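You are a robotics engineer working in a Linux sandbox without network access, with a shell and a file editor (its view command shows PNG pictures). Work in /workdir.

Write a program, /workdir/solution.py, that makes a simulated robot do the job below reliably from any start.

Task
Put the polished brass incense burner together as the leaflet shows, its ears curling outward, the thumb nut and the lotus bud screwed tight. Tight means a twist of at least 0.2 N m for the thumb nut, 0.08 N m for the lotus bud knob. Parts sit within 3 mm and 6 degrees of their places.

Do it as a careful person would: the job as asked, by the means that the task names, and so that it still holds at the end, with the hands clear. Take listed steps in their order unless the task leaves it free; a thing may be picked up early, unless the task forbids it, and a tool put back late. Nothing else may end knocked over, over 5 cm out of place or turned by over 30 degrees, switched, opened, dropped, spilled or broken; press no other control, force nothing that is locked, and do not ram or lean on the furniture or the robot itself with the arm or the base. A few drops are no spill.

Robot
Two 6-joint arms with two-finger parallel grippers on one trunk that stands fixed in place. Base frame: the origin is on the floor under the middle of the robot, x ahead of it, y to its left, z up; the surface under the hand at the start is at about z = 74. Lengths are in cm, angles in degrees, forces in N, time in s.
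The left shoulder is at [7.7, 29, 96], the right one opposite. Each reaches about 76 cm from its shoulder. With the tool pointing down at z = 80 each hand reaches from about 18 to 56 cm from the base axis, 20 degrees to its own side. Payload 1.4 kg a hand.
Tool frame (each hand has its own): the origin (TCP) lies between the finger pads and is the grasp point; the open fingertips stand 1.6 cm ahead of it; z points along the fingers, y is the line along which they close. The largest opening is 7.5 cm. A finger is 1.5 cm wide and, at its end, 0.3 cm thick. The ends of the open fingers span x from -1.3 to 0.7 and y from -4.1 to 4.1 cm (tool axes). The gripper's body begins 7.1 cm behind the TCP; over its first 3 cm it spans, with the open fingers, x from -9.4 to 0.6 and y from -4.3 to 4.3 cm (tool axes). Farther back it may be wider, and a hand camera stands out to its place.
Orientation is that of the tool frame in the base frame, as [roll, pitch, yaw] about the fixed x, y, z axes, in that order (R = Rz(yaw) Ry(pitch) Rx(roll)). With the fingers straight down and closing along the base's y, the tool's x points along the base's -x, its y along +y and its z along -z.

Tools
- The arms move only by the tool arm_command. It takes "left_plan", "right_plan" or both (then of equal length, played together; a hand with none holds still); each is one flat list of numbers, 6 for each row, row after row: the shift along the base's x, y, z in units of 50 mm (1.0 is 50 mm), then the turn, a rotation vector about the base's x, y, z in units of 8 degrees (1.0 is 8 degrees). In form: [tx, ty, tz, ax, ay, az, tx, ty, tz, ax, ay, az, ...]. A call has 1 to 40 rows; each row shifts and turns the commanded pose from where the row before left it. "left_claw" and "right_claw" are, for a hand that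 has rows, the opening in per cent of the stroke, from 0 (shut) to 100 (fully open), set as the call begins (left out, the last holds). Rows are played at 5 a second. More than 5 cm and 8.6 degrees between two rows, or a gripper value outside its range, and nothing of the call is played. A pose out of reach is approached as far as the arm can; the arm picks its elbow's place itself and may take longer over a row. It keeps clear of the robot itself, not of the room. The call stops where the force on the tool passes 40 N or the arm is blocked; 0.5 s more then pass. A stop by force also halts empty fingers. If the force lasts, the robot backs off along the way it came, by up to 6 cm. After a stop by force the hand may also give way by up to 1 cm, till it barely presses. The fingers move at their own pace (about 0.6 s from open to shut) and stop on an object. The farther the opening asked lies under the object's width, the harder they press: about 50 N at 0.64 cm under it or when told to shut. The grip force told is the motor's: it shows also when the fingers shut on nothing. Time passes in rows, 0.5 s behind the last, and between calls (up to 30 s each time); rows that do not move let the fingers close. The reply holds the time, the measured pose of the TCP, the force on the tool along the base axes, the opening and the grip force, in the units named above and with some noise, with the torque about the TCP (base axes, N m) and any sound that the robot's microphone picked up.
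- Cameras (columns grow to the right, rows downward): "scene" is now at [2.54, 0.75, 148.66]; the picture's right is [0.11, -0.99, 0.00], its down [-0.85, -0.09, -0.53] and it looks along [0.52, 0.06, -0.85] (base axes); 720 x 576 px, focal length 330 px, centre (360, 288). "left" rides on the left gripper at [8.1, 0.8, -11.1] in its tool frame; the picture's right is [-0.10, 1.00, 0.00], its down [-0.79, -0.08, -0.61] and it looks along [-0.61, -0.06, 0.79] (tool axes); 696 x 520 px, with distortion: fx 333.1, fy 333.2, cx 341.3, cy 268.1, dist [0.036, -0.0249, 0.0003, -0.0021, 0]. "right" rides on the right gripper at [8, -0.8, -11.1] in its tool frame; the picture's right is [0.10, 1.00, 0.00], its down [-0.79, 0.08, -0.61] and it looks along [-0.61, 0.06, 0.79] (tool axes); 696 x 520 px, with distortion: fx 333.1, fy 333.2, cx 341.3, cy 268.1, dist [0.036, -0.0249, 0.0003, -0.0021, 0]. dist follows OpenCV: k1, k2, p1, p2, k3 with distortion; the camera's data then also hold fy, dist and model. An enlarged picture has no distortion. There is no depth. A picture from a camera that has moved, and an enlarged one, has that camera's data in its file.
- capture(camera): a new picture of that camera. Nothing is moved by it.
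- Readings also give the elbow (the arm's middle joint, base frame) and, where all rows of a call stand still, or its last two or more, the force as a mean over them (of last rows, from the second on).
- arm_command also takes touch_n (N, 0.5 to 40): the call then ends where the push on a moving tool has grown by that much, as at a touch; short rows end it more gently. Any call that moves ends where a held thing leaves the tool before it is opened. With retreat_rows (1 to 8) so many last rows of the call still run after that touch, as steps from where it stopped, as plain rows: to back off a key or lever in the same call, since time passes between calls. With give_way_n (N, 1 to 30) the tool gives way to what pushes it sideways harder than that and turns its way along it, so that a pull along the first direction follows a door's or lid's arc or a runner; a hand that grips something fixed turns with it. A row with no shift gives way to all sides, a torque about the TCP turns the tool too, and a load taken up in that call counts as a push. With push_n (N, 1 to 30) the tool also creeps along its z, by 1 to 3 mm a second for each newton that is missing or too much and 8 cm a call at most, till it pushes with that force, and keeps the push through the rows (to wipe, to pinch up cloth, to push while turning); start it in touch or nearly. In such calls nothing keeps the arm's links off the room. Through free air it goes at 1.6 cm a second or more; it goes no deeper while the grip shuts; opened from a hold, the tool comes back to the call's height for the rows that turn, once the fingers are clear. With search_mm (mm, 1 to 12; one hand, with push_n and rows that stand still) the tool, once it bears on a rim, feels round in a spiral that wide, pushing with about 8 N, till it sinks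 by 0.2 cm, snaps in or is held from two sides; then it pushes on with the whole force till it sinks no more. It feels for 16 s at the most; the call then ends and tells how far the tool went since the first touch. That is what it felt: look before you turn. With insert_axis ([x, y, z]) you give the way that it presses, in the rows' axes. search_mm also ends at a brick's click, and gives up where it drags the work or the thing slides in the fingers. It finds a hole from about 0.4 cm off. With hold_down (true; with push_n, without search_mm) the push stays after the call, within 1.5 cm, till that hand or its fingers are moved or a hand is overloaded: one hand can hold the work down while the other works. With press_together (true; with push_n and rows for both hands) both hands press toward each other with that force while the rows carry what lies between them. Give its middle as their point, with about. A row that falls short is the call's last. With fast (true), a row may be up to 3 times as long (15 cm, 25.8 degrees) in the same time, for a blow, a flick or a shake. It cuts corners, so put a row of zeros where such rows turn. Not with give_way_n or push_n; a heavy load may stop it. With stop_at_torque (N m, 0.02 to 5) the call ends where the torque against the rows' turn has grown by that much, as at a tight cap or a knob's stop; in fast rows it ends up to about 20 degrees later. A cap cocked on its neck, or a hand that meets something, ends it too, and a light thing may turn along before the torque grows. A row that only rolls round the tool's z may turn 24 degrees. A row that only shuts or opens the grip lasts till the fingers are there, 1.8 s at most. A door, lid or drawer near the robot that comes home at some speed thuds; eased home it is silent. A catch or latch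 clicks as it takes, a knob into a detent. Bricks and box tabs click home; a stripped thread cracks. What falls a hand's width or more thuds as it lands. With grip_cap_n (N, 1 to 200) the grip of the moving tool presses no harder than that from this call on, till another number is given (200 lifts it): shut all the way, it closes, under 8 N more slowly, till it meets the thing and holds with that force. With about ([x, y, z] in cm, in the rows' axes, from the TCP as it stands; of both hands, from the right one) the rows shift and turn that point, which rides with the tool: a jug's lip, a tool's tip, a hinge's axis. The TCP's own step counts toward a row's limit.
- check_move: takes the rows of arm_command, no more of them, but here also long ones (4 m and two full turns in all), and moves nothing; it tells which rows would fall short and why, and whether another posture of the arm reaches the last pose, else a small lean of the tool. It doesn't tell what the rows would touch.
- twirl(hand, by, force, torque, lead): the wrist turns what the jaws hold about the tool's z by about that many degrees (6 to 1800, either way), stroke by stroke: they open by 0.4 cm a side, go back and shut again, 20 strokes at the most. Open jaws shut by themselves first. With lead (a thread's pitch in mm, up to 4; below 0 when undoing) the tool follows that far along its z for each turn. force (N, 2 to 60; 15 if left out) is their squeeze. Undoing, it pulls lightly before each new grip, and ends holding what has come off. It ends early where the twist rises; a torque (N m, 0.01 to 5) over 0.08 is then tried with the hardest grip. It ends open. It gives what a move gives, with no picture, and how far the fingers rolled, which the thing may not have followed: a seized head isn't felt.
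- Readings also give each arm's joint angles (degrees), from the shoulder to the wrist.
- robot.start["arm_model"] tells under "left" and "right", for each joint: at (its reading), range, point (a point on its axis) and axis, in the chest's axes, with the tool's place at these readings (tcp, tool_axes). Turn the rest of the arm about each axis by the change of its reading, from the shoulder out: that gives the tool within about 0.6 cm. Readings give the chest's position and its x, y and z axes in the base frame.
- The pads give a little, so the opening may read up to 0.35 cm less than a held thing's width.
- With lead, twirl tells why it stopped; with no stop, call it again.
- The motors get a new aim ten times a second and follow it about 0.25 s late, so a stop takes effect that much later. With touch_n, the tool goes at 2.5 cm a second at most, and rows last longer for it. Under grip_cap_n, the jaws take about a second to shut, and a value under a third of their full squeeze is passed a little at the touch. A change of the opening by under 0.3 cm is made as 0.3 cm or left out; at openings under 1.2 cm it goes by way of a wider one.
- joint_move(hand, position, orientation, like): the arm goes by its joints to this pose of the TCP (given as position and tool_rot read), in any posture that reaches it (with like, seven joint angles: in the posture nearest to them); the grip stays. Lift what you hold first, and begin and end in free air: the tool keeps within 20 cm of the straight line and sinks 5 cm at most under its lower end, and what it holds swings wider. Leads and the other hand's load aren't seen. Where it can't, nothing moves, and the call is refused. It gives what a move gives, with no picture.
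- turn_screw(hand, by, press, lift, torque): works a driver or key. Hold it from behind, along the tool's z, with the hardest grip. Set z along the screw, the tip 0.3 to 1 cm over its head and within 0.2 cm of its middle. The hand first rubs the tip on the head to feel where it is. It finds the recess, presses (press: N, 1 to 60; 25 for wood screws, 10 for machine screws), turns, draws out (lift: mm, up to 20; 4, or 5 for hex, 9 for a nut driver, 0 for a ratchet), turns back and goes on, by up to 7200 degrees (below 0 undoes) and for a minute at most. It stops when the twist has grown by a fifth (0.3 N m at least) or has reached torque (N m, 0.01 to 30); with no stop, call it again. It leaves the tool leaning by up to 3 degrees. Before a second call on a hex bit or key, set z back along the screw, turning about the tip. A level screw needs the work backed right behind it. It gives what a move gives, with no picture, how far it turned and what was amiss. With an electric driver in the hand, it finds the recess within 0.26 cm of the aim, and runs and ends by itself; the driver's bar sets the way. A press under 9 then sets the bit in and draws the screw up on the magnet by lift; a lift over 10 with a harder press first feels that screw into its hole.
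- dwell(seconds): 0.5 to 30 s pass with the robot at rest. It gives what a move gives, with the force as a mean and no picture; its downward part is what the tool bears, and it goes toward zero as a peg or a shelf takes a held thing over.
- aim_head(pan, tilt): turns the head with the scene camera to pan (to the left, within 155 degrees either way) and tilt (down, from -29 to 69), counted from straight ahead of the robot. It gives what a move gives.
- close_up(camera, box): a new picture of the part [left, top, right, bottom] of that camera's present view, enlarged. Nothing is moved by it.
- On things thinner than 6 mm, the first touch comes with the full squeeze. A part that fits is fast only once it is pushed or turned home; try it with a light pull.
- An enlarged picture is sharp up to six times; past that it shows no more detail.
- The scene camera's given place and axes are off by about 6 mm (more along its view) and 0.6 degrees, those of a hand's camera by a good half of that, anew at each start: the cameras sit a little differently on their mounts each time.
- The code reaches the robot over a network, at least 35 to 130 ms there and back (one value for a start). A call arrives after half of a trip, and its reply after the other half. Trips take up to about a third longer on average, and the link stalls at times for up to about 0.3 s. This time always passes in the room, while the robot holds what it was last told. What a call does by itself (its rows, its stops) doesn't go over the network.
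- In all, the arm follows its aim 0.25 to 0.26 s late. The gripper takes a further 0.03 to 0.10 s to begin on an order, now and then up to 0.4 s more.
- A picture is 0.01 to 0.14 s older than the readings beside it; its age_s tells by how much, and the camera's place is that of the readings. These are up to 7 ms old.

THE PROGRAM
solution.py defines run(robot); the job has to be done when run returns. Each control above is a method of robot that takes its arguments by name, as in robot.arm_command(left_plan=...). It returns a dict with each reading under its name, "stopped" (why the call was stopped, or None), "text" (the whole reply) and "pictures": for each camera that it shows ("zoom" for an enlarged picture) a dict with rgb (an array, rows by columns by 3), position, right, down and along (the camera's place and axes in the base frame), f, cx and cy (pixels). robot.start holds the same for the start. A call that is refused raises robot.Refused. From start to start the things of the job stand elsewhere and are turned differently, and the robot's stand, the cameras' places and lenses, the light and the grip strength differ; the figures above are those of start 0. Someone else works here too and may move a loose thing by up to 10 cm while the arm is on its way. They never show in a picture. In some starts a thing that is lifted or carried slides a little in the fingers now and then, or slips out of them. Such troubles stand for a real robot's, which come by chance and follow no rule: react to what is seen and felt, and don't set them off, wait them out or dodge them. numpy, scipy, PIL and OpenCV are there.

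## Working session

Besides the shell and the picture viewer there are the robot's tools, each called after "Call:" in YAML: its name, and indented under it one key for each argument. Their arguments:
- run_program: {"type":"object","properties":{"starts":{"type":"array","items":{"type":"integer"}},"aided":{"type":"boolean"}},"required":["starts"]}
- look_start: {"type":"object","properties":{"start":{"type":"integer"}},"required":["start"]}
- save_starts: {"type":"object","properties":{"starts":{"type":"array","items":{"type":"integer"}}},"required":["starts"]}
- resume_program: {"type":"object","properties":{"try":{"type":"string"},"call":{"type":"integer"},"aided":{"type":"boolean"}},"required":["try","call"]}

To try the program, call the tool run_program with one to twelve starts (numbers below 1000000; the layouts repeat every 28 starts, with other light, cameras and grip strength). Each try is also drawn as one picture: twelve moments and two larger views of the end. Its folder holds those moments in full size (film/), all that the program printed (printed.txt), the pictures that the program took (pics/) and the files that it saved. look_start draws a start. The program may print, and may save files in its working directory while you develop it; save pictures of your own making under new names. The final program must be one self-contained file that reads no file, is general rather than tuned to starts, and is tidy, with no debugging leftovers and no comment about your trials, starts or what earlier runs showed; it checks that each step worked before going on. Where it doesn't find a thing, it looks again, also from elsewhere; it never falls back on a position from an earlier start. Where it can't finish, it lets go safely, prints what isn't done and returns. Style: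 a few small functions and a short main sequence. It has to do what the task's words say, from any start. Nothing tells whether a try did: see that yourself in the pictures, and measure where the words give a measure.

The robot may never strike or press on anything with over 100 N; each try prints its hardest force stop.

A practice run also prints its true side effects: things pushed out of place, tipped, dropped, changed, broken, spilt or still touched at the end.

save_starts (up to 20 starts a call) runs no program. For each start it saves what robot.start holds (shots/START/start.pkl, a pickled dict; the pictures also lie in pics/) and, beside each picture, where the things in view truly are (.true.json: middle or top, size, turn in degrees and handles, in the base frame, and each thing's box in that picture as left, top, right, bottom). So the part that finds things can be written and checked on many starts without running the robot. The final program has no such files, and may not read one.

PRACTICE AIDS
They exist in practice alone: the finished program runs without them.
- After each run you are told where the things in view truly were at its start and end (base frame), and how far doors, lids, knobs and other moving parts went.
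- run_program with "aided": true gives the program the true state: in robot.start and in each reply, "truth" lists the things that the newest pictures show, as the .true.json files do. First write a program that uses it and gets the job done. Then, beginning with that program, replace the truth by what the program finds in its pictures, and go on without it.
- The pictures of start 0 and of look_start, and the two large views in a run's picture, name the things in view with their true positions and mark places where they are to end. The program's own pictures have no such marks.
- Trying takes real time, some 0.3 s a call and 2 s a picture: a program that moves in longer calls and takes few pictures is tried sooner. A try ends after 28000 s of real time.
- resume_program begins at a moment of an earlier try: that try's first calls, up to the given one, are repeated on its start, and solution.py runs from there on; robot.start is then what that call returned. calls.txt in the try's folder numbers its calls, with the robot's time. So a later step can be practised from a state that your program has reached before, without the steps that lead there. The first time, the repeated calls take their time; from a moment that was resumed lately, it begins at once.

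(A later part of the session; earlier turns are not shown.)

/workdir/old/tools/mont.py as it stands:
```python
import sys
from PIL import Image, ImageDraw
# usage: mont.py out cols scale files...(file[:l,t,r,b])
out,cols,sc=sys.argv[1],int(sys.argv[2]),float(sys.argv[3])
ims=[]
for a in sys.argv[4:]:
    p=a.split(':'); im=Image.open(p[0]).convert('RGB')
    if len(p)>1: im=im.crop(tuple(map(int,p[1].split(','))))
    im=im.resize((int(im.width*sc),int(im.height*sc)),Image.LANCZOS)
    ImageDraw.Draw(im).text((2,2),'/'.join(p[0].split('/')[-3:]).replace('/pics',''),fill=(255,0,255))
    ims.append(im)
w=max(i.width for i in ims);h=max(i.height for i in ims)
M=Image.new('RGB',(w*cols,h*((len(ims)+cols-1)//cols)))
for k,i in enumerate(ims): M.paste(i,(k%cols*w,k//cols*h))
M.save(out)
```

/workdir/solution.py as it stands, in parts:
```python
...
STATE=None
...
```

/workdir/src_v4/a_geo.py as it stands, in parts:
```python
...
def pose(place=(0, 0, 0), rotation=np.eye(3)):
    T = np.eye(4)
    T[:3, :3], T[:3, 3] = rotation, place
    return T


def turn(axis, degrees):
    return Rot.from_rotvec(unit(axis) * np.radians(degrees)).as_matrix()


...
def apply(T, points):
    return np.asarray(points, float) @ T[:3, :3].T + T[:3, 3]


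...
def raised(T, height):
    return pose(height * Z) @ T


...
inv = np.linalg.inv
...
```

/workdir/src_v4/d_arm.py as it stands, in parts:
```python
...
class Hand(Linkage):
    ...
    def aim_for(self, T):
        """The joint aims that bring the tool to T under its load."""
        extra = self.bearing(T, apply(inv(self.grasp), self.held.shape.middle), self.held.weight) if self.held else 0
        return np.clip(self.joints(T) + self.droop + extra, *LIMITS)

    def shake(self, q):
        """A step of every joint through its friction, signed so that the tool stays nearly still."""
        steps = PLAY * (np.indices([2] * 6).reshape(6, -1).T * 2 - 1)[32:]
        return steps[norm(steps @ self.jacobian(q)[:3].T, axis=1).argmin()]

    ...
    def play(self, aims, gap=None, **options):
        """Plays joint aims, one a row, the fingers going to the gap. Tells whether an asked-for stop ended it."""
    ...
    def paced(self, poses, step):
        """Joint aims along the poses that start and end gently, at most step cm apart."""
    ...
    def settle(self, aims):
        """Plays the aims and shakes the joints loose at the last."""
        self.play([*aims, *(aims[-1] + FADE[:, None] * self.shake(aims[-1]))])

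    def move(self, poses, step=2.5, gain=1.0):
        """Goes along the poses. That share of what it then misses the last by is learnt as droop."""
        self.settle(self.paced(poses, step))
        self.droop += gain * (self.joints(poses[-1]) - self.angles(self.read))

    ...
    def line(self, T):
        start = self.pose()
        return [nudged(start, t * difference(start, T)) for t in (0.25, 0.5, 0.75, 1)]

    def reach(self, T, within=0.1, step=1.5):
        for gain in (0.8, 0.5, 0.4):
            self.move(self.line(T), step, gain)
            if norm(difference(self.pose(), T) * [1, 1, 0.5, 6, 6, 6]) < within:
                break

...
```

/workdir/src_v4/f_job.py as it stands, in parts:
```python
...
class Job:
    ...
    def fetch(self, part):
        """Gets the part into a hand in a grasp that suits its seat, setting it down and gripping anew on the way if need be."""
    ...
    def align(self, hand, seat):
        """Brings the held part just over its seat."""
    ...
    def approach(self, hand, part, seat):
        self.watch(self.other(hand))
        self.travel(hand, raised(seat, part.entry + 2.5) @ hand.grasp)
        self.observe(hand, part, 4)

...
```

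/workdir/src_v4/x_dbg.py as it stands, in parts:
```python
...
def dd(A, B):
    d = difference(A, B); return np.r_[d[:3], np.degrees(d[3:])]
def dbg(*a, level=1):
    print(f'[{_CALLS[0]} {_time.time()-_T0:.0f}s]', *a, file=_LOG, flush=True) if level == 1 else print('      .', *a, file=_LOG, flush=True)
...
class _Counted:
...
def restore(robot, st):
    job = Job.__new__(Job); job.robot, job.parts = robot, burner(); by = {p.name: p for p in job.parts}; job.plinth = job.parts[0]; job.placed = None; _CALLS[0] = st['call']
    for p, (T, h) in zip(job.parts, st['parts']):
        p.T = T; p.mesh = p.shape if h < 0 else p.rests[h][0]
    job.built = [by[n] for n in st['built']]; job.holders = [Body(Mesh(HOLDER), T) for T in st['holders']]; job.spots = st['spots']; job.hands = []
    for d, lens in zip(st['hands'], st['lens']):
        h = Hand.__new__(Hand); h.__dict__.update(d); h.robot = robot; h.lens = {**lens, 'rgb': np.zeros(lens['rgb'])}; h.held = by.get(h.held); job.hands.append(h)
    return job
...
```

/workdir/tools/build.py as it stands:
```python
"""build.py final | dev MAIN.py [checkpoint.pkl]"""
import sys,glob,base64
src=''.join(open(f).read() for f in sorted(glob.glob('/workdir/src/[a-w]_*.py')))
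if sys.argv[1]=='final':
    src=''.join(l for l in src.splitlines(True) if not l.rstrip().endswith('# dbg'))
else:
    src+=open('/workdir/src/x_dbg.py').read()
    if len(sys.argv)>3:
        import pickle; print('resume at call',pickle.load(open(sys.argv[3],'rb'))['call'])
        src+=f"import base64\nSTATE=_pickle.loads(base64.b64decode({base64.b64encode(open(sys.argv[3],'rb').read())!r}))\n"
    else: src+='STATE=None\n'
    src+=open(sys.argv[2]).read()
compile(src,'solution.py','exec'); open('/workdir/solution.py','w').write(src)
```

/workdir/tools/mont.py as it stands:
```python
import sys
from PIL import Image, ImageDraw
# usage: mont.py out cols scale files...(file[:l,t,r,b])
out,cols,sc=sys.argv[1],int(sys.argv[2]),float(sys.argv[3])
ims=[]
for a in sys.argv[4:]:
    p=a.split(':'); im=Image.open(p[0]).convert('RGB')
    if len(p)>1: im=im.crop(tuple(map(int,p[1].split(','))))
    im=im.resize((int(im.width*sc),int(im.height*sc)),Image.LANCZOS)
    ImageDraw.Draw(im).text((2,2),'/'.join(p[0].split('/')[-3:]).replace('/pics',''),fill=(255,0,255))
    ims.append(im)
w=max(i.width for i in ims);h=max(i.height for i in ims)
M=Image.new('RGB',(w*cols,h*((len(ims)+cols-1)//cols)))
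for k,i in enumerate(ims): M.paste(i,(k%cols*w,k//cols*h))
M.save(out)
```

```bash
cd /workdir; grep -v '^      \.' runs/024_start2/log.txt | cut -c1-230 | sed -n '1,200p'
```

```text
[5 21s] survey 74 [('plinth', [53.0, 6.0, 79.0, np.float64(1.0)]), ('stem', [37.0, 29.0, 77.0, np.float64(0.98)]), ('bowl', [54.0, 31.0, 78.0, np.float64(1.0)]), ('thumb ', [46.0, -32.0, 76.0, np.float64(-1.0)]), ('first ', [57.0,
[6 27s] calibrate left [0.22 0.2  0.03]
[7 29s] calibrate right [ 0.02 -0.08 -0.37]
[7 29s] CHECKPOINT survey call 7
[7 29s] plan plinth [0.53, 1.2] right 0 [ 32  61  44  45 -28 -40] [ 35  22 112  39 -40 -80] [28. -5. 74.] [0. 0. 1.]
[10 36s] look plinth 0.57 jump [-0.04  0.22 -1.09 -4.67  3.02 -0.86] part [52.64  5.69 79.02] [-0. -0.  1.] 
[10 36s] plan plinth [1.2] right 0 [ 31  56  53  36 -31 -40] [ 33  18 116  36 -42 -82] [28. -5. 74.] [0. 0. 1.]
[12 40s] look plinth 0.6 jump [-0.03 -0.13  0.03 -0.68 -0.69 -1.04] part [52.64  5.69 79.02] [-0. -0.  1.] 
[14 45s] grip plinth 0.69 59.0 [-0.05 -0.01 -0.11 -0.07 -0.05  0.43]
[18 69s] drag [ 0.09  0.31 -0.16  0.77  0.09 -0.38]
[26 96s] survey 66 [('plinth', [27.0, -6.0, 79.0, np.float64(1.0)]), ('stem', [37.0, 29.0, 77.0, np.float64(0.98)]), ('bowl', [54.0, 31.0, 78.0, np.float64(1.0)]), ('thumb ', [46.0, -32.0, 76.0, np.float64(-1.0)]), ('first ', [57.
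[26 96s] CHECKPOINT plinth call 26
[26 97s] plan stem [1.2, 1.2] left 0 [  4  37  90  62   7 -19] [-46  48  70  68  19 -72] [27. -6. 76.] [0. 0. 1.]
[31 115s] look stem 0.94 jump [-0.48 -0.78  0.22  2.87  0.1   0.23] part [36.69 28.78 76.82] [-0.18 -0.01  0.98] 
[31 115s] plan stem [1.2] left 0 [  6  34  94  56   8 -17] [-46  48  70  67  17 -72] [27. -6. 76.] [0. 0. 1.]
[33 120s] look stem 0.95 jump [-0.05 -0.    0.07 -0.26  0.06 -0.24] part [36.69 28.78 76.82] [-0.18 -0.01  0.98] 
[35 125s] grip stem 4.13 59.4 [ 0.05 -0.02  0.01  0.1  -0.05  0.08]
[36 130s] lift 4.13 [ 0.17 -0.04  0.02 -0.15 -0.07  0.17]
[39 140s] observe [0.97 0.91] [0.88 0.92] jump [ 0.86  0.27 -0.86 -0.92  0.95  1.68] slid [ 0.08 -0.02  0.12  0.02  0.29 -0.01]
[42 149s] observe [0.93 0.85] [0.89 0.87] jump [ 0.08 -0.54  0.18  1.88  0.14  0.28] slid [ 0.01 -0.01 -0.02  0.33 -0.02 -0.1 ]
[42 149s]    miss [-0.02  0.53 -0.28] [-1.42 -0.03 -0.13]
[45 157s] observe [0.92 0.84] [0.9  0.88] jump [-0.14 -0.04  0.01 -0.09 -0.16 -0.22] slid [-0.   -0.01  0.    0.02  0.02  0.21]
[45 157s]    miss [0.03 0.04 0.22] [0.24 0.09 0.42]
[47 164s]    sink 7.21 [-0.03  0.02  7.23  0.05 -0.06  0.  ] 4.13
[48 168s]    sink 6.03 [ 0.03 -0.05  5.97  0.18 -0.12  0.17] 4.13
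[49 171s]    sink 4.77 [ 0.05 -0.23  4.95 -0.33 -0.37 -0.08] 4.13
[50 176s]    sink 3.75 [ 0.06 -0.14  3.85 -0.2  -0.2   0.08] 4.13
[51 181s]    sink 2.65 [ 0.02 -0.16  2.58  0.01 -0.21  0.22] 4.13
[52 187s]    sink 1.38 [ 0.03 -0.22  1.43 -0.16 -0.29 -0.13] 4.13
[53 192s]    sink 0.23 [ 0.04 -0.2   0.25  0.01 -0.21  0.22] 4.13
[54 197s]    sink -0.4 [-0.05 -0.22  0.08 -0.34 -0.17  0.21] 4.13
[56 200s] observe [0.88 0.71] [0.83 0.82] jump [ 0.13  0.27 -0.08 -0.52  0.08  0.2 ] slid [-0.02  0.    0.02 -0.34 -0.24  0.54]
[56 200s]    seated [ 0.08  0.02 -0.02 -0.58 -0.21 -0.21] 
[61 213s] observe [0.83 0.72] [0.83 0.74] jump [-0.18 -0.07  0.02 -0.19  0.27 -0.22] slid 
[61 213s]    confirm [ 0.01 -0.   -0.06  0.12  0.18  0.25] 
[61 213s] CHECKPOINT stem call 61
[61 216s] plan bowl [1.2, -1.0] left 0 [  5  42  69  66  -8 -81] [-52  34  69  66   4  11] [27. -6. 80.] [0. 0. 1.]
[64 226s] look bowl 0.89 jump [-0.57 -0.17  0.14 -0.47 -1.69  0.1 ] part [54.47 31.15 78.24] [-0.01  0.    1.  ] 
[64 227s] plan bowl [1.2] left 0 [  4  45  64  70  -9 -81] [-52  37  64  69   3  11] [27. -6. 80.] [0. 0. 1.]
[66 234s] look bowl 0.9 jump [0.04 0.04 0.11 0.03 0.09 0.14] part [54.47 31.15 78.24] [-0.01  0.    1.  ] 
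[68 238s] grip bowl 0.44 58.6 [-0.22  0.02 -0.12  0.04  0.58  0.04]
[69 243s] lift 0.44 [-0.05  0.96  0.7   0.54 -0.64  0.03]
[72 257s] observe [0.85 0.92] [0.84 0.91 0.86] jump [ 0.24 -0.25 -0.42  1.75  0.96  0.74] slid [-0.24 -0.25 -0.13  1.89 -0.34 -2.55]
[75 266s] observe [0.77 0.82] [0.8  0.83 0.78] jump [ 0.01 -0.15  0.1   1.03  0.17 -0.11] slid [-0.01  0.02  0.   -0.23 -0.12 -0.26]
[75 266s]    miss [-0.09  0.07 -0.16] [-0.73  0.12 -0.32]
[78 281s]    sink 3.25 [-0.03  0.1   3.45  0.06 -0.08  0.06] 0.45
[79 286s]    sink 2.25 [ 0.02 -0.06  2.58 -0.12 -0.16 -0.05] 0.45
[80 291s]    sink 1.38 [-0.02 -0.05  1.7  -0.17 -0.31  0.06] 0.45
[81 296s]    sink 0.5 [ 0.02 -0.02  0.85 -0.21 -0.2  -0.05] 0.45
[82 300s]    sink -0.35 [ 0.05 -0.04  0.01 -0.03 -0.13  0.05] 0.44
[84 304s] observe [0.76 0.75] [0.65 0.84 0.78] jump [ 0.04 -0.02 -0.02  0.44  0.36 -0.47] slid [-0.01 -0.    0.    0.03 -0.   -0.12]
[84 304s]    seated [ 0.03  0.01 -0.01  0.38  0.27 -0.31] 
[89 318s] observe [0.72 0.76] [0.75 0.84 0.77] jump [-0.   -0.19  0.05 -0.55 -0.02 -0.04] slid 
[89 318s]    confirm [ 0.02 -0.03 -0.07  1.23  0.4  -0.48] 
[89 318s] CHECKPOINT bowl call 89
[89 335s] plan thumb nut [-1.0, -1.0, -1.0, -1.0, -1.0, -1.0, -1.0, 0.67] right 3 [-16  40  93  42 -44 -90] [-21  44  88  68   0  -1] [ 32. -40.  76.] [-0.9  0.3 -0.4]
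[94 355s] look thumb nut 0.71 jump [-0.1   1.36  0.6  -1.6  -0.79  0.02] part [ 46.2  -32.4   75.87] [ 0.02 -0.01 -1.  ] 
[94 371s] plan thumb nut [-1.0, -1.0, -1.0, 0.7] right 3 [-18  44  88  47 -46 -94] [20 47 84 70 -1 -1] [ 32. -20.  76.] [-0.9 -0.3 -0.4]
[96 380s] look thumb nut 0.67 jump [ 0.03 -0.16  0.1   0.31 -0.21 -0.01] part [ 46.2  -32.4   75.87] [ 0.02 -0.01 -1.  ] 
[99 386s] grip thumb nut 2.65 59.0 [-0.08  0.02 -0.07  0.14  0.11  0.2 ]
[100 389s] lift 2.65 [ 0.04  0.03  0.05 -0.   -0.1  -0.09]
[102 400s]    sink 1.73 [ 0.07  0.04  1.93  0.12 -0.18  0.19] 2.65
[103 404s]    sink 0.73 [-0.07 -0.01  0.74 -0.02  0.2   0.18] 2.65
[104 408s]    sink -0.46 [-0.02  0.02 -0.09  0.1   0.14  0.14] 2.65
[105 413s]    sink -1.29 [-0.04  0.06 -0.18 -0.34  0.5   0.25] 2.65
[109 422s] look thumb nut 0.78 jump [-0.65 -0.99 -0.07 -0.87  2.12  0.83] part [ 30.95 -19.95  75.35] [-0.94 -0.34  0.03] 
[109 443s] plan thumb nut [-1.0, -1.0, -1.0, -1.0, -1.0, 1.2] right 2 [21 40 94 58 -2  2] [ -3  53  68  70   5 -22] [ 42. -34.  75.] [-0.9 -0.3  0. ]
[112 455s] look thumb nut 0.7 jump [ 0.04 -0.01 -0.05 -0.24  1.03  0.03] part [ 30.95 -19.95  75.35] [-0.94 -0.34  0.03] 
[112 470s] plan thumb nut [-1.0, -1.0, 1.2] right 2 [ 21  35 101  51  -1   2] [-26  54  64  68  -4  14] [ 42. -46.  75.] [-0.8  0.6  0. ]
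[114 481s] look thumb nut 0.76 jump [-0.23 -0.05 -0.09  0.69 -2.04 -0.21] part [ 30.96 -19.95  75.35] [-0.94 -0.34  0.03] 
[116 486s] grip thumb nut 2.63 58.9 [ 0.01  0.04 -0.02 -0.01 -0.09 -0.05]
[117 489s] lift 2.63 [ 0.05 -0.16  0.06 -0.   -0.07 -0.15]
[119 501s]    sink 1.87 [-0.01  0.    1.9   0.05 -0.01 -0.28] 2.63
[120 506s]    sink 0.7 [ 0.06  0.02  0.79  0.05 -0.01 -0.18] 2.63
[121 510s]    sink -0.41 [ 0.12  0.01  0.11  0.   -0.22 -0.09] 2.63
[125 518s] look thumb nut 0.71 jump [ 0.17 -0.15 -0.08  1.71  1.82  0.2 ] part [ 41.12 -44.99  75.34] [-0.77  0.64  0.02] 
[125 534s] plan thumb nut [-1.0, -1.0, -1.0, 1.2] right 1 [-18  27 126 -15  14  18] [-35  48  93  66 -29  37] [ 31. -35.  74.] [-0.   0.1  1. ]
[128 546s] look thumb nut 0.88 jump [-0.29  0.07 -0.32 -0.59 -0.09 -0.42] part [ 41.12 -44.99  75.34] [-0.77  0.64  0.03] 
[128 563s] plan thumb nut [-1.0, 1.2] right 1 [-19  27 125 -14  12  18] [-35  48  92  68 -29  36] [ 31. -35.  74.] [-0.   0.1  1. ]
[130 571s] look thumb nut 0.85 jump [-0.06  0.06 -0.1   0.35  0.17  0.09] part [ 41.12 -44.99  75.34] [-0.76  0.64  0.02] 
[132 575s] grip thumb nut 2.64 59.1 [ 0.04 -0.04  0.06 -0.07 -0.31 -0.05]
[133 579s] lift 2.64 [ 0.13 -0.09  0.02  0.17  0.31  0.05]
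[135 589s]    sink 1.84 [ 0.01  0.05  1.85  0.16 -0.01 -0.04] 2.64
[136 592s]    sink 0.65 [-0.02  0.06  0.63  0.14  0.07 -0.07] 2.64
[137 596s]    sink -0.57 [ 0.03  0.08 -0.55  0.06 -0.03  0.07] 2.64
[138 600s]    sink -1.75 [-0.03  0.25 -0.91  1.14  0.49 -0.71] 2.64
[142 607s] look thumb nut 0.88 jump [-0.17  0.06  0.82 -1.53 -1.38  0.24] part [ 30.99 -34.79  75.47] [ 0.01 -0.    1.  ] 
[142 607s] plan thumb nut [-1.0, 0.65] right 0 [-17  24 114  39  -1  34] [ 57  18  99  60  -1 -90] [27. -6. 82.] [0. 0. 1.]
[145 612s] look thumb nut 0.94 jump [-0.3   0.31 -0.39 -0.13 -1.05  0.21] part [ 31.   -34.79  75.47] [ 0.01 -0.    1.  ] 
[145 613s] plan thumb nut [0.65] right 0 [-17  25 111  42  -1  35] [ 57  19  96  62  -1 -90] [27. -6. 82.] [0. 0. 1.]
[147 617s] look thumb nut 0.9 jump [ 0.05 -0.01  0.05  0.08  0.01  0.24] part [ 31.   -34.79  75.47] [ 0.01 -0.    1.  ] 
[149 621s] grip thumb nut 2.63 58.7 [-0.01 -0.01 -0.    0.02  0.15  0.04]
[150 626s] lift 2.63 [-0.02  0.12 -0.03  0.18  0.05  0.18]
[154 640s] observe [0.84 0.82] [0.65 0.55 0.84 0.62] jump [ 1.82 -0.07  1.25 -0.12  0.07 -2.48] slid [-0.11  0.02  0.04 -0.69 -0.95 -0.14]
[157 658s] observe [0.47 0.8 ] [0.74 0.54 0.71 0.66] jump [-0.03  1.01 -1.27  2.95  2.54 -0.16] slid [-0.01 -0.02  0.02  0.49  0.28 -0.05]
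[157 658s] TROUBLE the burner is not seen where it should be
[158 666s] lift 2.61 [ 0.3  -0.26  0.64 -0.18  0.34  0.05]
[160 677s]    sink 1.93 [-0.09  0.03  1.92  0.03  0.15  0.02] 2.61
[161 681s]    sink 0.72 [ 0.09  0.33  1.82  0.89 -0.04  0.07] 2.61
[165 690s] look thumb nut 0.83 jump [-0.28 -0.04 -1.85 -1.14 -0.28  0.65] part [36.09  5.3  75.47] [ 0. -0.  1.] 
[171 705s] burner [-0.09 -0.17  0.    0.    0.   -1.02]
[171 708s] survey 64 [('thumb ', [36.0, 6.0, 76.0, np.float64(1.0)]), ('first ', [57.0, -20.0, 78.0, np.float64(1.0)]), ('second', [57.0, -11.0, 78.0, np.float64(1.0)]), ('lid', [47.0, -11.0, 77.0, np.float64(1.0)]), ('lotus ', [4
[171 708s] plan thumb nut [0.69, 0.65] left 0 [-39  45  75  58   1   9] [-53  34  73  70   1 -93] [27. -6. 82.] [0. 0. 1.]
[176 721s] look thumb nut 0.89 jump [-0.02 -0.68  0.64 -0.5  -1.87 -0.14] part [36.17  6.1  75.83] [-0.01 -0.01  1.  ] 
[176 722s] plan thumb nut [0.69] left 0 [-38  47  73  60   1  10] [-52  35  73  71   2 -92] [27. -6. 82.] [0. 0. 1.]
[178 725s] look thumb nut 0.86 jump [ 0.04 -0.01  0.03 -0.32 -0.23 -0.14] part [36.17  6.1  75.83] [-0.01 -0.01  1.  ] 
[180 729s] grip thumb nut 2.63 59.5 [ 0.1   0.01 -0.   -0.09 -0.14 -0.08]
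[181 733s] lift 2.63 [ 0.18 -0.01  0.05 -0.14  0.02  0.08]
[184 745s] observe [0.81 0.8 ] [0.78 0.83 0.84 0.81] jump [ 0.45 -0.06 -0.8   0.66  1.04  0.93] slid [ 0.04 -0.01 -0.1   0.23 -1.77  0.33]
[187 762s] observe [0.75 0.77] [0.85 0.77 0.79 0.75] jump [-0.23  0.12  0.21  0.03 -0.32  0.72] slid [ 0.04 -0.03  0.04  1.05  1.3   0.23]
[190 775s] observe [0.76 0.78] [0.76 0.79 0.85 0.79] jump [ 0.06 -0.14 -0.1   0.07  0.46  0.11] slid [-0.01  0.02 -0.01 -0.32 -0.11  1.05]
[193 789s] observe [0.7  0.76] [0.75 0.81 0.85 0.79] jump [ 0.2   0.05 -0.09 -0.19 -0.16 -0.03] slid [ 0.   -0.01 -0.   -0.25 -0.25 -0.15]
[196 802s] observe [0.73 0.74] [0.77 0.79 0.86 0.78] jump [ 0.07  0.07 -0.03  0.12  0.16  0.09] slid [-0.    0.01  0.05 -0.24  0.37 -0.28]
[196 802s]    miss [ 0.   -0.09  0.18] [-0.05 -0.64 -0.4 ]
[198 812s]    sink 0.95 [-0.06 -0.07  1.37 -0.61 -0.12  0.01] 2.61
[201 824s]    sink 0.51 [ 0.16 -0.13  1.4  -0.83 -0.18  0.32] 2.63
[205 838s]    sink 0.65 [ 0.12 -0.22  1.39 -0.74 -0.11 -0.12] 2.61
[207 847s]    sink 0.47 [ 0.06 -0.09  0.54 -0.25  0.09  0.21] 2.61
[209 852s] observe [0.76 0.73] [0.82 0.76 0.85 0.75] jump [-0.03 -0.06  0.06 -0.04 -0.3   0.1 ] slid [ 0.03  0.08 -0.   -1.5   0.12  0.48]
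[209 852s]    seated [-0.03  0.06  0.6   0.72  0.89 -0.18] 
[212 867s]    stroke 0.6 190 [2.8, -5.8, 4.7] [0.25, 0.18, 0.09] 2.6 
[219 883s]    stroke 0.55 190 [1.8, -2.5, 4.1] [-0.13, 0.08, 0.1] 2.63 
[226 899s]    stroke 0.49 190 [2.5, -2.9, 4.0] [0.11, 0.07, 0.04] 2.63 
[233 917s]    stroke 0.44 190 [2.3, -6.8, 5.3] [0.11, 0.14, 0.11] 2.63 
[240 942s]    stroke 0.39 190 [2.4, -2.7, 5.3] [-0.18, 0.16, 0.08] 2.64 
[247 960s]    stroke 0.34 190 [5.7, -7.4, 4.9] [0.48, 0.5, 0.08] 2.63 
[254 981s]    stroke 0.28 190 [3.8, -7.5, 5.9] [0.34, 0.52, 0.08] 2.63 
[261 1005s]    stroke 0.23 190 [1.9, -3.0, 5.5] [-0.03, 0.01, 0.04] 2.63 
[266 1014s] observe [0.72 0.74] [0.81 0.79 0.87 0.76] jump [-0.12 -0.06 -0.08  0.11 -0.08 -0.43] slid 
[266 1014s]    height [-0.02  0.03  0.19  0.22  0.72  0.02]
[270 1036s]    stroke 0.19 190 [3.5, -4.3, 5.2] [0.23, 0.22, 0.08] 2.63 
[277 1059s]    stroke 0.14 190 [3.4, -7.3, 5.3] [0.51, 0.5, 0.1] 2.64 
[284 1085s]    stroke 0.09 190 [2.9, -5.3, 5.8] [0.4, 0.39, 0.09] 2.63 
[291 1105s] REPLY stopped in row 16 (left hand): the torque grew by the amount asked; the commanded pose is now the measured one [('stopped in row 16 (left hand)', 'the torque grew by the amount asked; the commanded pose is now th
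[291 1105s]    stroke 0.03 108 [-1.6, 0.6, -0.2] [-0.16, 0.07, -0.02] 2.63 
[298 1117s] REPLY stopped in row 4 (left hand): the torque grew by the amount asked; the commanded pose is now the measured one [('stopped in row 4 (left hand)', 'the torque grew by the amount asked; the commanded pose is now the 
[298 1117s]    stroke 0.0 16 [1.8, -2.1, 1.8] [-0.38, -0.21, -0.1] 2.63 
[305 1129s] REPLY stopped in row 4 (left hand): the torque grew by the amount asked; the commanded pose is now the measured one [('stopped in row 4 (left hand)', 'the torque grew by the amount asked; the commanded pose is now the 
[305 1129s]    stroke 0 9 [2.8, -1.9, 1.3] [-0.19, -0.06, -0.09] 2.6 
[311 1140s] observe [0.68 0.75] [0.81 0.8  0.87 0.78] jump [ 0.14  0.    0.04 -0.27  0.3   0.35] slid 
[311 1140s]    confirm [-0.03  0.07  0.04  1.21  0.92 -0.11] 
[311 1140s] CHECKPOINT thumb_nut call 311
[311 1140s] plan first ear [-1.0, 1.08] right 0 [ -6  62  50  49 -52   8] [  7  14 107  55 -52 -11] [ 30. -12.  83.] [0. 0. 1.]
[316 1153s] look first ear 0.71 jump [ 0.56  0.56 -0.38 -0.64  0.63  0.9 ] part [ 57.23 -19.86  77.9 ] [-0.01 -0.03  1.  ] 
[316 1153s] plan first ear [1.08] right 0 [ -7  60  54  46 -53   9] [  6  13 108  56 -53 -13] [ 30. -12.  83.] [0. 0. 1.]
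[318 1156s] look first ear 0.7 jump [-0.    0.02 -0.06  0.04  0.29  0.05] part [ 57.23 -19.86  77.9 ] [-0.01 -0.03  1.  ] 
[320 1160s] grip first ear 2.21 58.9 [-0.04  0.04  0.06 -0.13  0.14  0.02]
[321 1165s] lift 2.21 [ 0.02 -0.21 -0.01  0.19  0.01  0.03]
[324 1176s] observe [0.95 0.81] [0.84 0.76 0.88 0.72 0.86] jump [-0.55 -0.97  0.44 -0.27 -0.1  -1.61] slid [-0.14  0.17  0.24 -0.76 -0.94  0.43]
[327 1187s] observe [0.89 0.83] [0.83 0.75 0.9  0.72 0.95] jump [-0.06 -0.03  0.    0.12  0.01  0.11] slid [ 0.01 -0.04  0.03  0.38  0.78 -0.28]
[327 1187s]    miss [0.11 0.04 0.01] [ 0.59 -0.11 -0.9 ]
[329 1197s]    sink 0.9 [-0.07 -0.06  0.93  0.07  0.18 -0.08] 2.21
[330 1203s]    sink -0.27 [-0.12  0.05 -0.02  0.27  0.13 -0.14] 2.21
[332 1209s] observe [0.92 0.82] [0.67 0.71 0.85 0.67 0.96] jump [ 0.05 -0.07  0.03  0.19 -0.02 -0.17] slid [ 0.12 -0.27 -0.13  2.43  2.38 -1.4 ]
[332 1209s]    seated [-0.08 -0.28 -0.12 -2.41 -0.2   1.96] 
[337 1228s] observe [0.91 0.82] [0.73 0.77 0.77 0.69 0.95] jump [ 0.08  0.2   0.11 -0.01 -0.41  0.31] slid 
[337 1228s]    confirm [-0.1  -0.2  -0.1   0.17  1.71 -0.3 ] 
[337 1228s] CHECKPOINT first_ear call 337
[337 1228s] plan second ear [0.77, 0.47] left 0 [-30  61  67 -11  14 -56] [ -75  -11  142    6  -46 -101] [24.  0. 83.] [0. 0. 1.]
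[342 1240s] look second ear 0.67 jump [ 0.74 -0.66 -0.43 -1.83  0.9   1.2 ] part [ 57.2  -10.65  77.88] [-0.01  0.04  1.  ] 
[342 1240s] plan second ear [0.77] left 0 [-30  58  70 -10  15 -54] [-75 -15 145   5 -47 -98] [24.  0. 83.] [0. 0. 1.]
[344 1243s] look second ear 0.68 jump [ 0.09  0.01 -0.02  0.15  0.06 -0.5 ] part [ 57.2  -10.65  77.88] [-0.01  0.04  1.  ] 
[346 1247s] grip second ear 2.21 58.7 [-0.1  -0.02 -0.   -0.17  0.23 -0.19]
[347 1251s] lift 2.2 [ 0.04 -0.49 -0.18 -0.06  0.02  0.05]
[350 1263s] observe [0.87 0.86] [0.81 0.89 0.9  0.81 0.87 0.79] jump [-0.06 -0.06  0.58 -1.88 -1.46  1.38] slid [-0.33  0.03  0.26 -0.3   0.86  1.85]
[353 1277s] observe [0.77 0.82] [0.81 0.79 0.86 0.76 0.94 0.72] jump [-0.02  0.03  0.02 -0.15 -0.09 -0.25] slid [ 0.    0.01 -0.01 -0.41 -0.99 -0.49]
[353 1277s]    miss [ 0.05  0.12 -0.12] [ 0.26  0.19 -0.73]
[356 1291s]    sink 0.86 [ 0.34 -0.15  1.73 -0.88 -1.1   0.55] 2.18
[358 1300s]    sink 0.84 [ 0.29 -0.29  1.81 -1.16 -1.13  0.33] 2.18
[362 1314s]    sink 0.8 [ 0.37 -0.53  1.86 -1.55 -1.25  0.45] 2.18
[365 1325s]    sink 0.99 [ 0.29 -0.49  1.85 -1.58 -0.96  0.41] 2.18
[369 1340s]    sink 1.03 [ 0.36 -0.68  1.97 -1.94 -0.85  0.56] 2.18
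[372 1353s]    sink 1.02 [ 0.36 -0.71  1.93 -1.89 -0.84  0.33] 2.18
[375 1364s]    sink 1.07 [ 0.26 -0.43  1.88 -1.   -1.15  0.14] 2.18
[378 1375s]    sink 1.01 [ 0.19 -0.41  1.51 -1.15 -0.38  0.31] 2.18
[379 1380s]    sink 0.31 [ 0.24 -0.38  0.76 -1.15 -0.38  0.41] 2.18
[380 1385s]    sink -0.4 [ 0.19 -0.4   0.11 -1.03 -0.56  0.27] 2.18
[382 1391s] observe [0.77 0.76] [0.63 0.74 0.84 0.77 0.93 0.71] jump [ 0.07  0.04 -0.1  -0.38  0.24 -0.22] slid [ 0.27  0.35 -0.58 -3.12  1.5   1.88]
[382 1391s]    seated [-0.31  0.04 -0.08  1.25  2.44 -3.66] 
[387 1408s] observe [0.72 0.8 ] [0.79 0.8  0.8  0.73 0.88 0.76] jump [ 0.26 -0.19  0.04 -0.15 -0.61 -0.3 ] slid 
[387 1408s]    confirm [-0.08 -0.04 -0.18 -1.8   0.79 -2.28] 
[387 1408s] CHECKPOINT second_ear call 387
[387 1408s] plan lid [1.2, 1.2] right 0 [ 22  47  65  68 -21 -97] [ 49   2 105  51   2   8] [27. -6. 86.] [0. 0. 1.]
[392 1421s] look lid 0.86 jump [-0.08 -0.53 -0.51 -0.68  0.73 -1.48] part [ 46.88 -11.25  77.41] [0. 0. 1.] 
[392 1421s] plan lid [1.2] right 0 [ 23  47  64  69 -21 -99] [ 50   1 104  51   1   7] [27. -6. 86.] [0. 0. 1.]
[394 1424s] look lid 0.86 jump [ 0.07 -0.18  0.07 -0.09  0.02 -0.1 ] part [ 46.88 -11.25  77.41] [0. 0. 1.] 
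[397 1429s] grip lid 2.48 59.0 [ 0.05  0.    0.01  0.15 -0.04  0.01]
[398 1433s] lift 2.48 [ 0.04 -0.07  0.49  0.22  0.21 -0.01]
[401 1442s] observe [0.72 0.79] [0.74 0.82 0.79 0.7  0.79 0.73 0.87] jump [-0.54 -0.34 -0.38 -0.57  0.02  0.84] slid [ 0.05 -0.01 -0.01  0.53  0.71  0.11]
[404 1453s] observe [0.75 0.82] [0.88 0.74 0.81 0.64 0.82 0.74 0.8 ] jump [-0.09 -0.11  0.02  0.74 -0.35  0.12] slid [-0.02  0.01 -0.01 -0.49 -0.57 -0.01]
[404 1453s]    miss [ 0.01 -0.11 -0.08] [-1.51  0.55 -0.48]
[406 1468s]    sink -0.24 [ 0.04  0.05 -0.01  0.17 -0.17  0.05] 2.48
[408 1473s] observe [0.7  0.75] [0.79 0.56 0.82 0.61 0.   0.78 0.78] jump [ 0.03 -0.03  0.12 -0.15 -0.21 -0.18] slid [ 0.01 -0.   -0.01 -0.05  0.23 -0.22]
[408 1473s]    seated [ 0.08 -0.    0.12 -0.16 -0.23  0.1 ] 
[413 1490s] observe [0.75 0.76] [0.82 0.57 0.84 0.65 0.   0.73 0.78] jump [-0.06  0.07 -0.01  0.03 -0.06 -0.34] slid 
[413 1490s]    confirm [ 0.03 -0.05  0.12 -0.53 -0.21  0.13] 
[413 1490s] CHECKPOINT lid call 413
[413 1499s] plan lotus bud [-1.0, -1.0, -1.0, -1.0, -1.0, 1.16] right 2 [12 50 68 60 -2  9] [ 42  62  44  69  -3 -19] [40. -2. 75.] [0.5 0.9 0. ]
[416 1510s] look lotus bud 0.74 jump [ 1.09 -0.    0.08  0.16  0.25 -1.44] part [ 44.72 -20.79  75.62] [ 1.    0.04 -0.01] 
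[416 1517s] plan lotus bud [-1.0, -1.0, 1.16] right 2 [13 52 65 65 -3  8] [ 27  31 104  44   1 -55] [ 36. -22.  75.] [0.2 1.  0. ]
```

```bash
cd /workdir; grep -v '^      \.' runs/024_start0/log.txt | cut -c1-200 | sed -n '/CHECKPOINT thumb_nut/,/\[325/p'; sed -n '/def feel_in/,/def insert/p' src_v3/f_job.py; cat runs/024_start0/calls.txt | sed -n '255,262p' | cut -c1-200
```

```text
[239 861s] CHECKPOINT thumb_nut call 239
[239 861s] plan first ear [0.53, 0.22] left 0 [-31  62  60   2  11 -56] [ -76  -11  139   20  -52 -107] [24.  2. 83.] [0. 0. 1.]
[244 872s] look first ear 0.78 jump [ 0.55 -0.05 -0.45  4.15  1.23 -1.9 ] part [ 57.95 -11.72  77.88] [-0.    0.05  1.  ] 
[244 880s] plan first ear [0.27, 0.06, 0.13, 0.13] left 0 [-30  61  63  -1  16 -59] [ -73  -18  143   19  -44 -107] [24.  2. 83.] [0. 0. 1.]
[246 887s] look first ear 0.71 jump [-0.1   0.01 -0.03  0.07 -0.06  0.11] part [ 57.96 -11.72  77.88] [-0.    0.05  1.  ] 
[248 891s] grip first ear 2.23 49.7 [ 0.02 -0.09 -0.06 -0.35 -0.13 -0.24]
[249 895s] lift 2.23 [-0.06 -0.2   0.02  0.14 -0.09  0.05]
[252 908s] observe [0.88 0.91] [0.78 0.86 0.85 0.76 0.92] jump [-0.08 -0.49 -0.23  2.83  2.24  2.53] slid [-0.32 -0.06  0.1   0.58  1.21  1.56]
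[255 918s] observe [0.95 0.85] [0.84 0.8  0.79 0.75 0.97] jump [ 0.03  0.09  0.03 -0.15 -0.28  0.06] slid [ 0.03  0.01 -0.04 -0.71 -0.68 -0.93]
[255 918s]    miss [-0.   -0.02 -0.07] [ 0.49 -0.03 -1.46]
[259 934s]    sink 0.79 [ 0.35 -0.24  1.65 -0.85 -1.12  0.37] 2.23
[262 944s]    sink 0.69 [ 0.4  -0.35  1.57 -1.14 -1.19  0.59] 2.23
[266 960s]    sink 0.89 [ 0.27 -0.78  1.8  -2.11 -0.66  0.09] 2.23
[268 974s]    sink 0.88 [ 0.4  -0.82  1.9  -2.18 -1.03  0.58] 2.23
[272 993s]    sink 1.04 [-0.08 -0.73  1.56 -1.73 -0.08 -0.46] 2.23
[274 1004s]    sink 0.71 [ 0.51 -0.86  1.79 -2.63 -1.17  0.64] 2.23
[278 1024s]    sink 0.77 [ 0.62 -0.32  1.89 -1.2  -1.52  0.66] 2.23
[281 1037s]    sink 1.03 [ 0.41 -0.42  1.75 -1.6  -0.6   0.38] 2.23
[285 1052s]    sink 0.73 [-0.08 -0.22  0.83 -0.46  0.1  -0.24] 2.23
[286 1057s]    sink -0.37 [-0.28 -0.45 -0.33 -0.7   0.49 -0.66] 2.23
[288 1063s] observe [0.78 0.86] [0.8  0.79 0.7  0.5  0.9 ] jump [ 0.11  0.11  0.06 -0.2  -0.2  -0.48] slid [ 0.39  0.37 -0.65 -2.93  5.58  1.97]
[288 1063s]    seated [-1.17 -0.01 -0.34  0.37  5.2  -5.39] 
[290 1072s] REPLY None [('heard', 'thud')]
[293 1079s] observe [0.85 0.84] [0.24 0.79 0.66 0.47 0.93] jump [-0.04 -0.41 -0.22  0.47  1.    0.58] slid 
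[293 1079s] TROUBLE the first ear is not seen where it should be
[299 1090s] observe [0.91 0.9 ] [0.22 0.82 0.82 0.72 0.91] jump [-0.03 -0.23 -0.23  0.55  0.54  0.89] slid 
[299 1090s] TROUBLE the first ear is not seen where it should be
[307 1109s] burner [-0.11 -0.09  0.    0.    0.   -1.92]
[307 1115s] survey 64 [('first ', [23.0, 3.0, 86.0, np.float64(0.99)]), ('second', [58.0, -21.0, 78.0, np.float64(1.0)]), ('lid', [43.0, -12.0, 78.0, np.float64(1.0)]), ('lotus ', [59.0, -33.0, 76.0, 
[307 1115s] plan first ear [1.2, 0.47] left 0 [-24  25 110  54  63 -27] [-23  21 115  45  64 -29] [24.  2. 83.] [0. 0. 1.]
[312 1131s] look first ear 0.39 jump [ 0.24 -0.03 -0.03 -2.75 -1.72  1.74] part [23.03  2.74 86.41] [ 0.08 -0.09  0.99] 
[312 1131s] TROUBLE the first ear is not where it was
[320 1148s] burner [-0.01 -0.    0.    0.    0.    0.01]
[320 1155s] survey 64 [('first ', [23.0, 3.0, 86.0, np.float64(0.99)]), ('second', [58.0, -21.0, 78.0, np.float64(1.0)]), ('lid', [43.0, -12.0, 78.0, np.float64(1.0)]), ('lotus ', [59.0, -33.0, 76.0, 
[320 1155s] plan first ear [1.2, 0.47] left 0 [-25  26 107  58  61 -25] [-23  21 115  45  64 -29] [24.  2. 83.] [0. 0. 1.]
[325 1172s] look first ear 0.38 jump [-3.2  -0.71 -1.37  2.53 -1.6   1.21] part [23.02  2.81 86.41] [ 0.08 -0.07  0.99] 
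255 735.3 s close_up
256 742.1 s arm_command
257 745.5 s arm_command
258 748.9 s arm_command
259 753.4 s arm_command
260 756.8 s arm_command
261 760.2 s arm_command
262 764.6 s arm_commandsed: can't read src_v3/f_job.py: No such file or directory
```

```bash
cd /workdir; ls runs/024_start0/d*ear* | grep jpg; python3 tools/mont.py v/a.png 1 0.8 $(ls runs/024_start0/d*observe_first_ear.jpg | sed -n '2p;3p')
```

```text
runs/024_start0/d028_look_first_ear.jpg
runs/024_start0/d029_look_first_ear.jpg
runs/024_start0/d030_observe_first_ear.jpg
runs/024_start0/d031_observe_first_ear.jpg
runs/024_start0/d032_observe_first_ear.jpg
runs/024_start0/d033_observe_first_ear.jpg
runs/024_start0/d034_observe_first_ear.jpg
runs/024_start0/d036_look_first_ear.jpg
runs/024_start0/d038_look_first_ear.jpg
runs/024_start0/d040_look_first_ear.jpg
runs/024_start0/d042_look_first_ear.jpg
runs/024_start0/d044_look_first_ear.jpg
```

View /workdir/v/a.png

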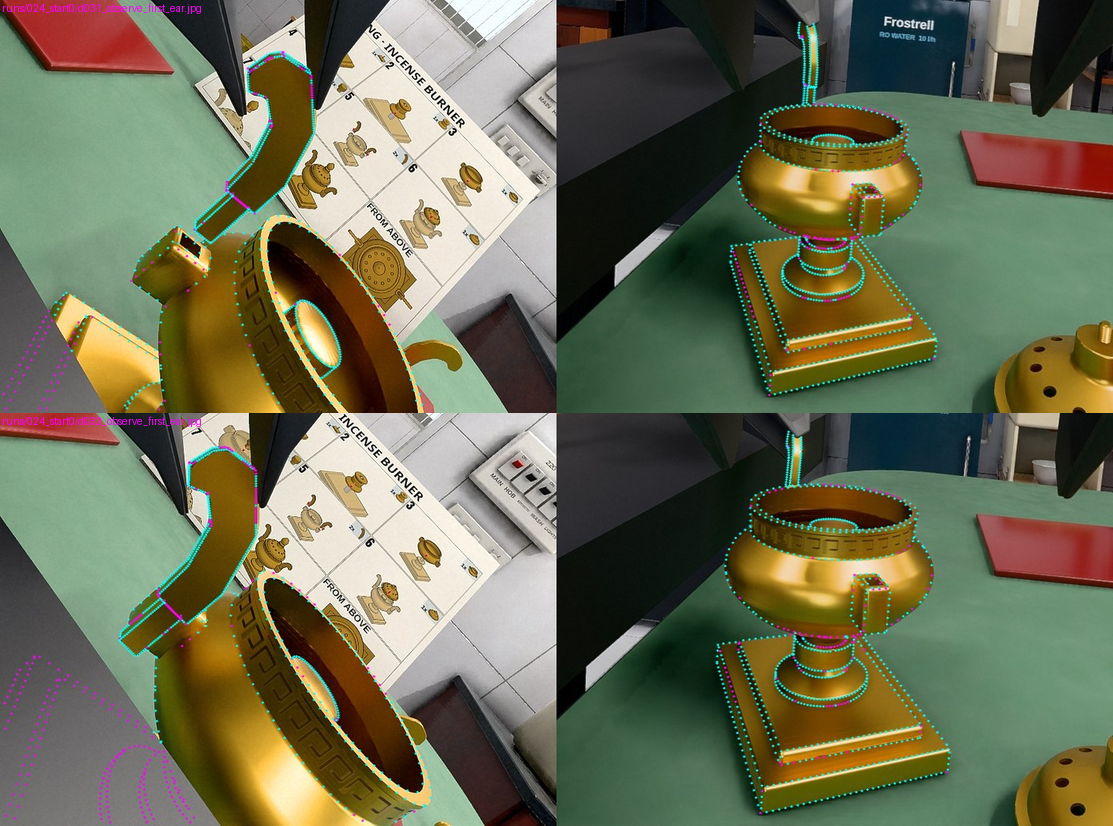

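```bash
cd /workdir; cat > tools/exp1.py <<'EOF'
def rub(hand, seat, height, radius, dither, rows=28, turns=3):
    tip = apply(inv(hand.grasp), 0 * Z)
    ways = np.sqrt(np.linspace(0, 1, rows))
    poses = [pose(radius * s * turn(Z, 360 * turns * s) @ X) @ raised(seat, height) @ hand.grasp for s in (0, *ways, 0)]
    aims = np.array([hand.aim_for(T) for T in poses])
    hand.settle(aims + dither * (-1) ** np.arange(len(aims))[:, None] * hand.shake(aims[0]) * (np.arange(len(aims)) < len(aims) - 1)[:, None])
def run(robot):
    robot = _Counted(robot)
    job = restore(robot, STATE)
    part = [p for p in job.parts if p not in job.built][0]
    plan = job.fetch(part); hand, seat = plan.hand, plan.goal
    job.approach(hand, part, seat)
    rel = lambda: dd(seat, hand.pose() @ inv(hand.grasp))
    job.align(hand, seat)
    # free descent
    hand.reach(raised(seat, part.entry + 1.2) @ hand.grasp, 0.08); dbg('high', rel())
    hand.play(hand.paced(hand.line(raised(seat, part.entry + 0.4) @ hand.grasp), 0.25)); dbg('no dither', rel())
    hand.settle([hand.aim]); dbg('dithered', rel())
    for p, dither, off in [(0.3, 1.5, (0, 0)), (0.3, 0, (0, 0)), (0.3, 1.5, (0.2, 0)), (0.3, 1.5, (-0.2, 0)), (0.3, 1.5, (0, 0.2)), (0.3, 1.5, (0, -0.2)),
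                           (0.5, 0, (0.2, 0)), (0.5, 0, (-0.2, 0)), (0.5, 0, (0, 0.2)), (0.5, 0, (0, -0.2))]:
        job.align(hand, seat)
        S = seat @ pose([*off, 0])
        hand.reach(raised(S, part.entry + 0.3) @ hand.grasp, 0.08)
        a = rel()
        rub(hand, S, part.entry - p, 0.45, dither); b = rel()
        hand.move(hand.line(raised(S, part.entry - p - 0.4) @ hand.grasp), 0.25, gain=0); c = rel()
        dbg('TRIAL', p, dither, off, a[:3], b[:3], c)
        hand.move(hand.line(raised(seat, part.entry + 1.2) @ hand.grasp), 0.5, gain=0)
EOF
python3 tools/build.py dev tools/exp1.py runs/024_start0/ck_thumb_nut.pkl
```

```text
resume at call 239
```

Call:
resume_program:
  try: "024_start0"
  call: 239

```text
start 0: the program ran to its end; ended at 1095 s after 117 calls; force stops 0; side effects: burner ear0 is still touched; picture: runs/025_start0/film.png
truly, at the start (base frame, cm): brass plinth middle [52.0, 9.6, 79.0], turned -109.0 degrees; burner stem middle [35.3, 36.2, 76.4], turned -44.0 degrees; burner bowl middle [54.5, 43.6, 78.1], turned -156.0 degrees; burner ear middle [57.2, -10.1, 78.3], turned 90.0 degrees; burner ear middle [57.2, -19.9, 78.3], turned -90.0 degrees; pierced burner lid middle [42.3, -10.9, 77.6], turned -60.0 degrees; thumb nut middle [50.5, -22.5, 76.3], turned -90.0 degrees; lotus bud knob middle [59.1, -32.1, 75.4], turned 91.0 degrees; long red lacquer board middle [49.3, 33.6, 74.4], turned -86.0 degrees; square red lacquer board middle [51.0, -15.0, 75.3], turned -90.0 degrees
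truly, at the end (base frame, cm): brass plinth middle [26.7, -3.2, 79.0], turned -60.0 degrees; burner stem middle [26.6, -3.2, 78.2], turned -60.0 degrees; burner bowl middle [26.7, -3.2, 83.5], turned 118.0 degrees; burner ear middle [22.9, 4.0, 89.7], turned 119.0 degrees; burner ear middle [57.2, -19.9, 78.3], turned -90.0 degrees; pierced burner lid middle [42.3, -10.9, 77.6], turned -60.0 degrees; thumb nut middle [26.7, -3.2, 84.1], turned -75.0 degrees; lotus bud knob middle [59.1, -32.1, 75.4], turned 91.0 degrees; square red lacquer board middle [51.0, -15.0, 75.3], turned -90.0 degrees; long red lacquer board middle [49.3, 33.6, 74.4], turned -86.0 degrees
```

```bash
cd /workdir; grep -v '^      \.' runs/025_start0/log.txt | cut -c1-200 | grep -E 'TRIAL|high|dither|observe' | sed -E 's/observe .*jump/  jump/'
```

```text
[253 617s]   jump [-0.22 -0.56 -0.38  2.59  2.7   3.04] slid [ 0.01  0.01  0.18 -0.42  0.63  1.14]
[256 625s]   jump [ 0.16  0.13  0.09  0.05 -0.34  0.15] slid [ 0.01  0.01 -0.02 -0.15  0.2  -0.08]
[258 631s] high [ 0.01 -0.05  3.03 -0.23 -0.03 -0.02]
[259 633s] no dither [-0.07 -0.1   2.54 -0.23 -0.04 -0.12]
[260 635s] dithered [-0.05 -0.01  2.28 -0.23  0.2  -0.34]
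[263 641s]   jump [-0.06 -0.04 -0.03 -0.05  0.01 -0.14] slid [-0.01  0.02 -0.02 -0.12 -0.23  0.16]
[268 663s] TRIAL 0.3 1.5 (0, 0) [ 0.07 -0.2   2.19] [0.1  0.01 1.61] [ 0.12 -0.07  1.19 -0.46 -0.06  0.31]
[272 672s]   jump [-0.03  0.03  0.   -0.08 -0.07  0.1 ] slid [-0.02  0.03  0.   -0.1   0.03  0.4 ]
[277 693s] TRIAL 0.3 0 (0, 0) [-0.03  0.21  1.96] [-0.05 -0.24  1.68] [ 0.25 -0.27  1.71 -0.93 -0.98  0.35]
[281 703s]   jump [ 0.01 -0.    0.03  0.08 -0.03 -0.1 ] slid [ 0.02  0.08 -0.09 -0.6   0.62  0.52]
[286 726s] TRIAL 0.3 1.5 (0.2, 0) [-0.03  0.2   2.06] [-0.02 -0.03  1.64] [ 0.1   0.01  1.24 -0.35 -0.31  0.16]
[290 737s]   jump [ 0.08  0.04 -0.03  0.01  0.05  0.09] slid [-0.01  0.03 -0.   -0.17 -0.11  0.14]
[295 761s] TRIAL 0.3 1.5 (-0.2, 0) [ 0.11 -0.12  2.13] [ 0.22 -0.11  1.63] [ 0.51 -0.74  1.8  -1.5  -0.79  0.38]
[299 772s]   jump [-0.01 -0.04 -0.01 -0.09  0.01 -0.1 ] slid [ 0.02  0.13 -0.14 -0.99  1.13  0.93]
[304 796s] TRIAL 0.3 1.5 (0, 0.2) [-0.35  0.06  1.88] [ 0.02 -0.17  1.73] [ 0.05 -0.71  1.82 -1.54 -0.65  0.33]
[309 810s]   jump [-0.01 -0.04  0.02  0.17  0.11  0.29] slid [-0.02  0.02 -0.01 -0.26 -0.13  0.12]
[314 834s] TRIAL 0.3 1.5 (0, -0.2) [0.16 0.14 2.02] [ 0.26 -0.09  1.63] [ 0.37 -0.13  1.61 -0.74 -0.71  0.18]
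[318 845s]   jump [ 0.09  0.08  0.02  0.04 -0.04 -0.15] slid [ 0.01  0.03 -0.04 -0.3   0.33  0.16]
[323 872s] TRIAL 0.5 0 (0.2, 0) [-0.13  0.07  2.11] [ 0.04 -0.06  1.63] [ 0.03 -0.06  1.08 -0.39 -0.29  0.28]
[327 883s]   jump [-0.06 -0.01 -0.02 -0.15  0.05 -0.21] slid [-0.03  0.02 -0.01  0.1  -0.27  0.39]
[332 909s] TRIAL 0.5 0 (-0.2, 0) [-0.01 -0.2   2.08] [ 0.25 -0.08  1.46] [ 0.24 -0.1   1.07 -0.3  -0.36  0.62]
[338 926s]   jump [ 0.02 -0.01 -0.02  0.11  0.01  0.58] slid [ 0.14  0.16 -0.26 -1.63  2.61  0.74]
[341 935s]   jump [ 0.01 -0.04 -0.06 -0.04  0.14 -0.09] slid [-0.01  0.01  0.01  0.08  0.23  0.27]
[346 959s] TRIAL 0.5 0 (0, 0.2) [-0.1  -0.42  2.24] [-0.08 -0.13  1.42] [-0.05 -0.12  0.84 -0.45 -0.1   0.45]
[350 970s]   jump [ 0.12  0.09 -0.04 -0.02  0.01 -0.18] slid [-0.02  0.03 -0.01 -0.26 -0.44  0.06]
[355 993s] TRIAL 0.5 0 (0, -0.2) [0.21 0.04 2.15] [0.27 0.01 1.22] [ 0.28 -0.    0.93 -0.11 -0.07  0.01]
```

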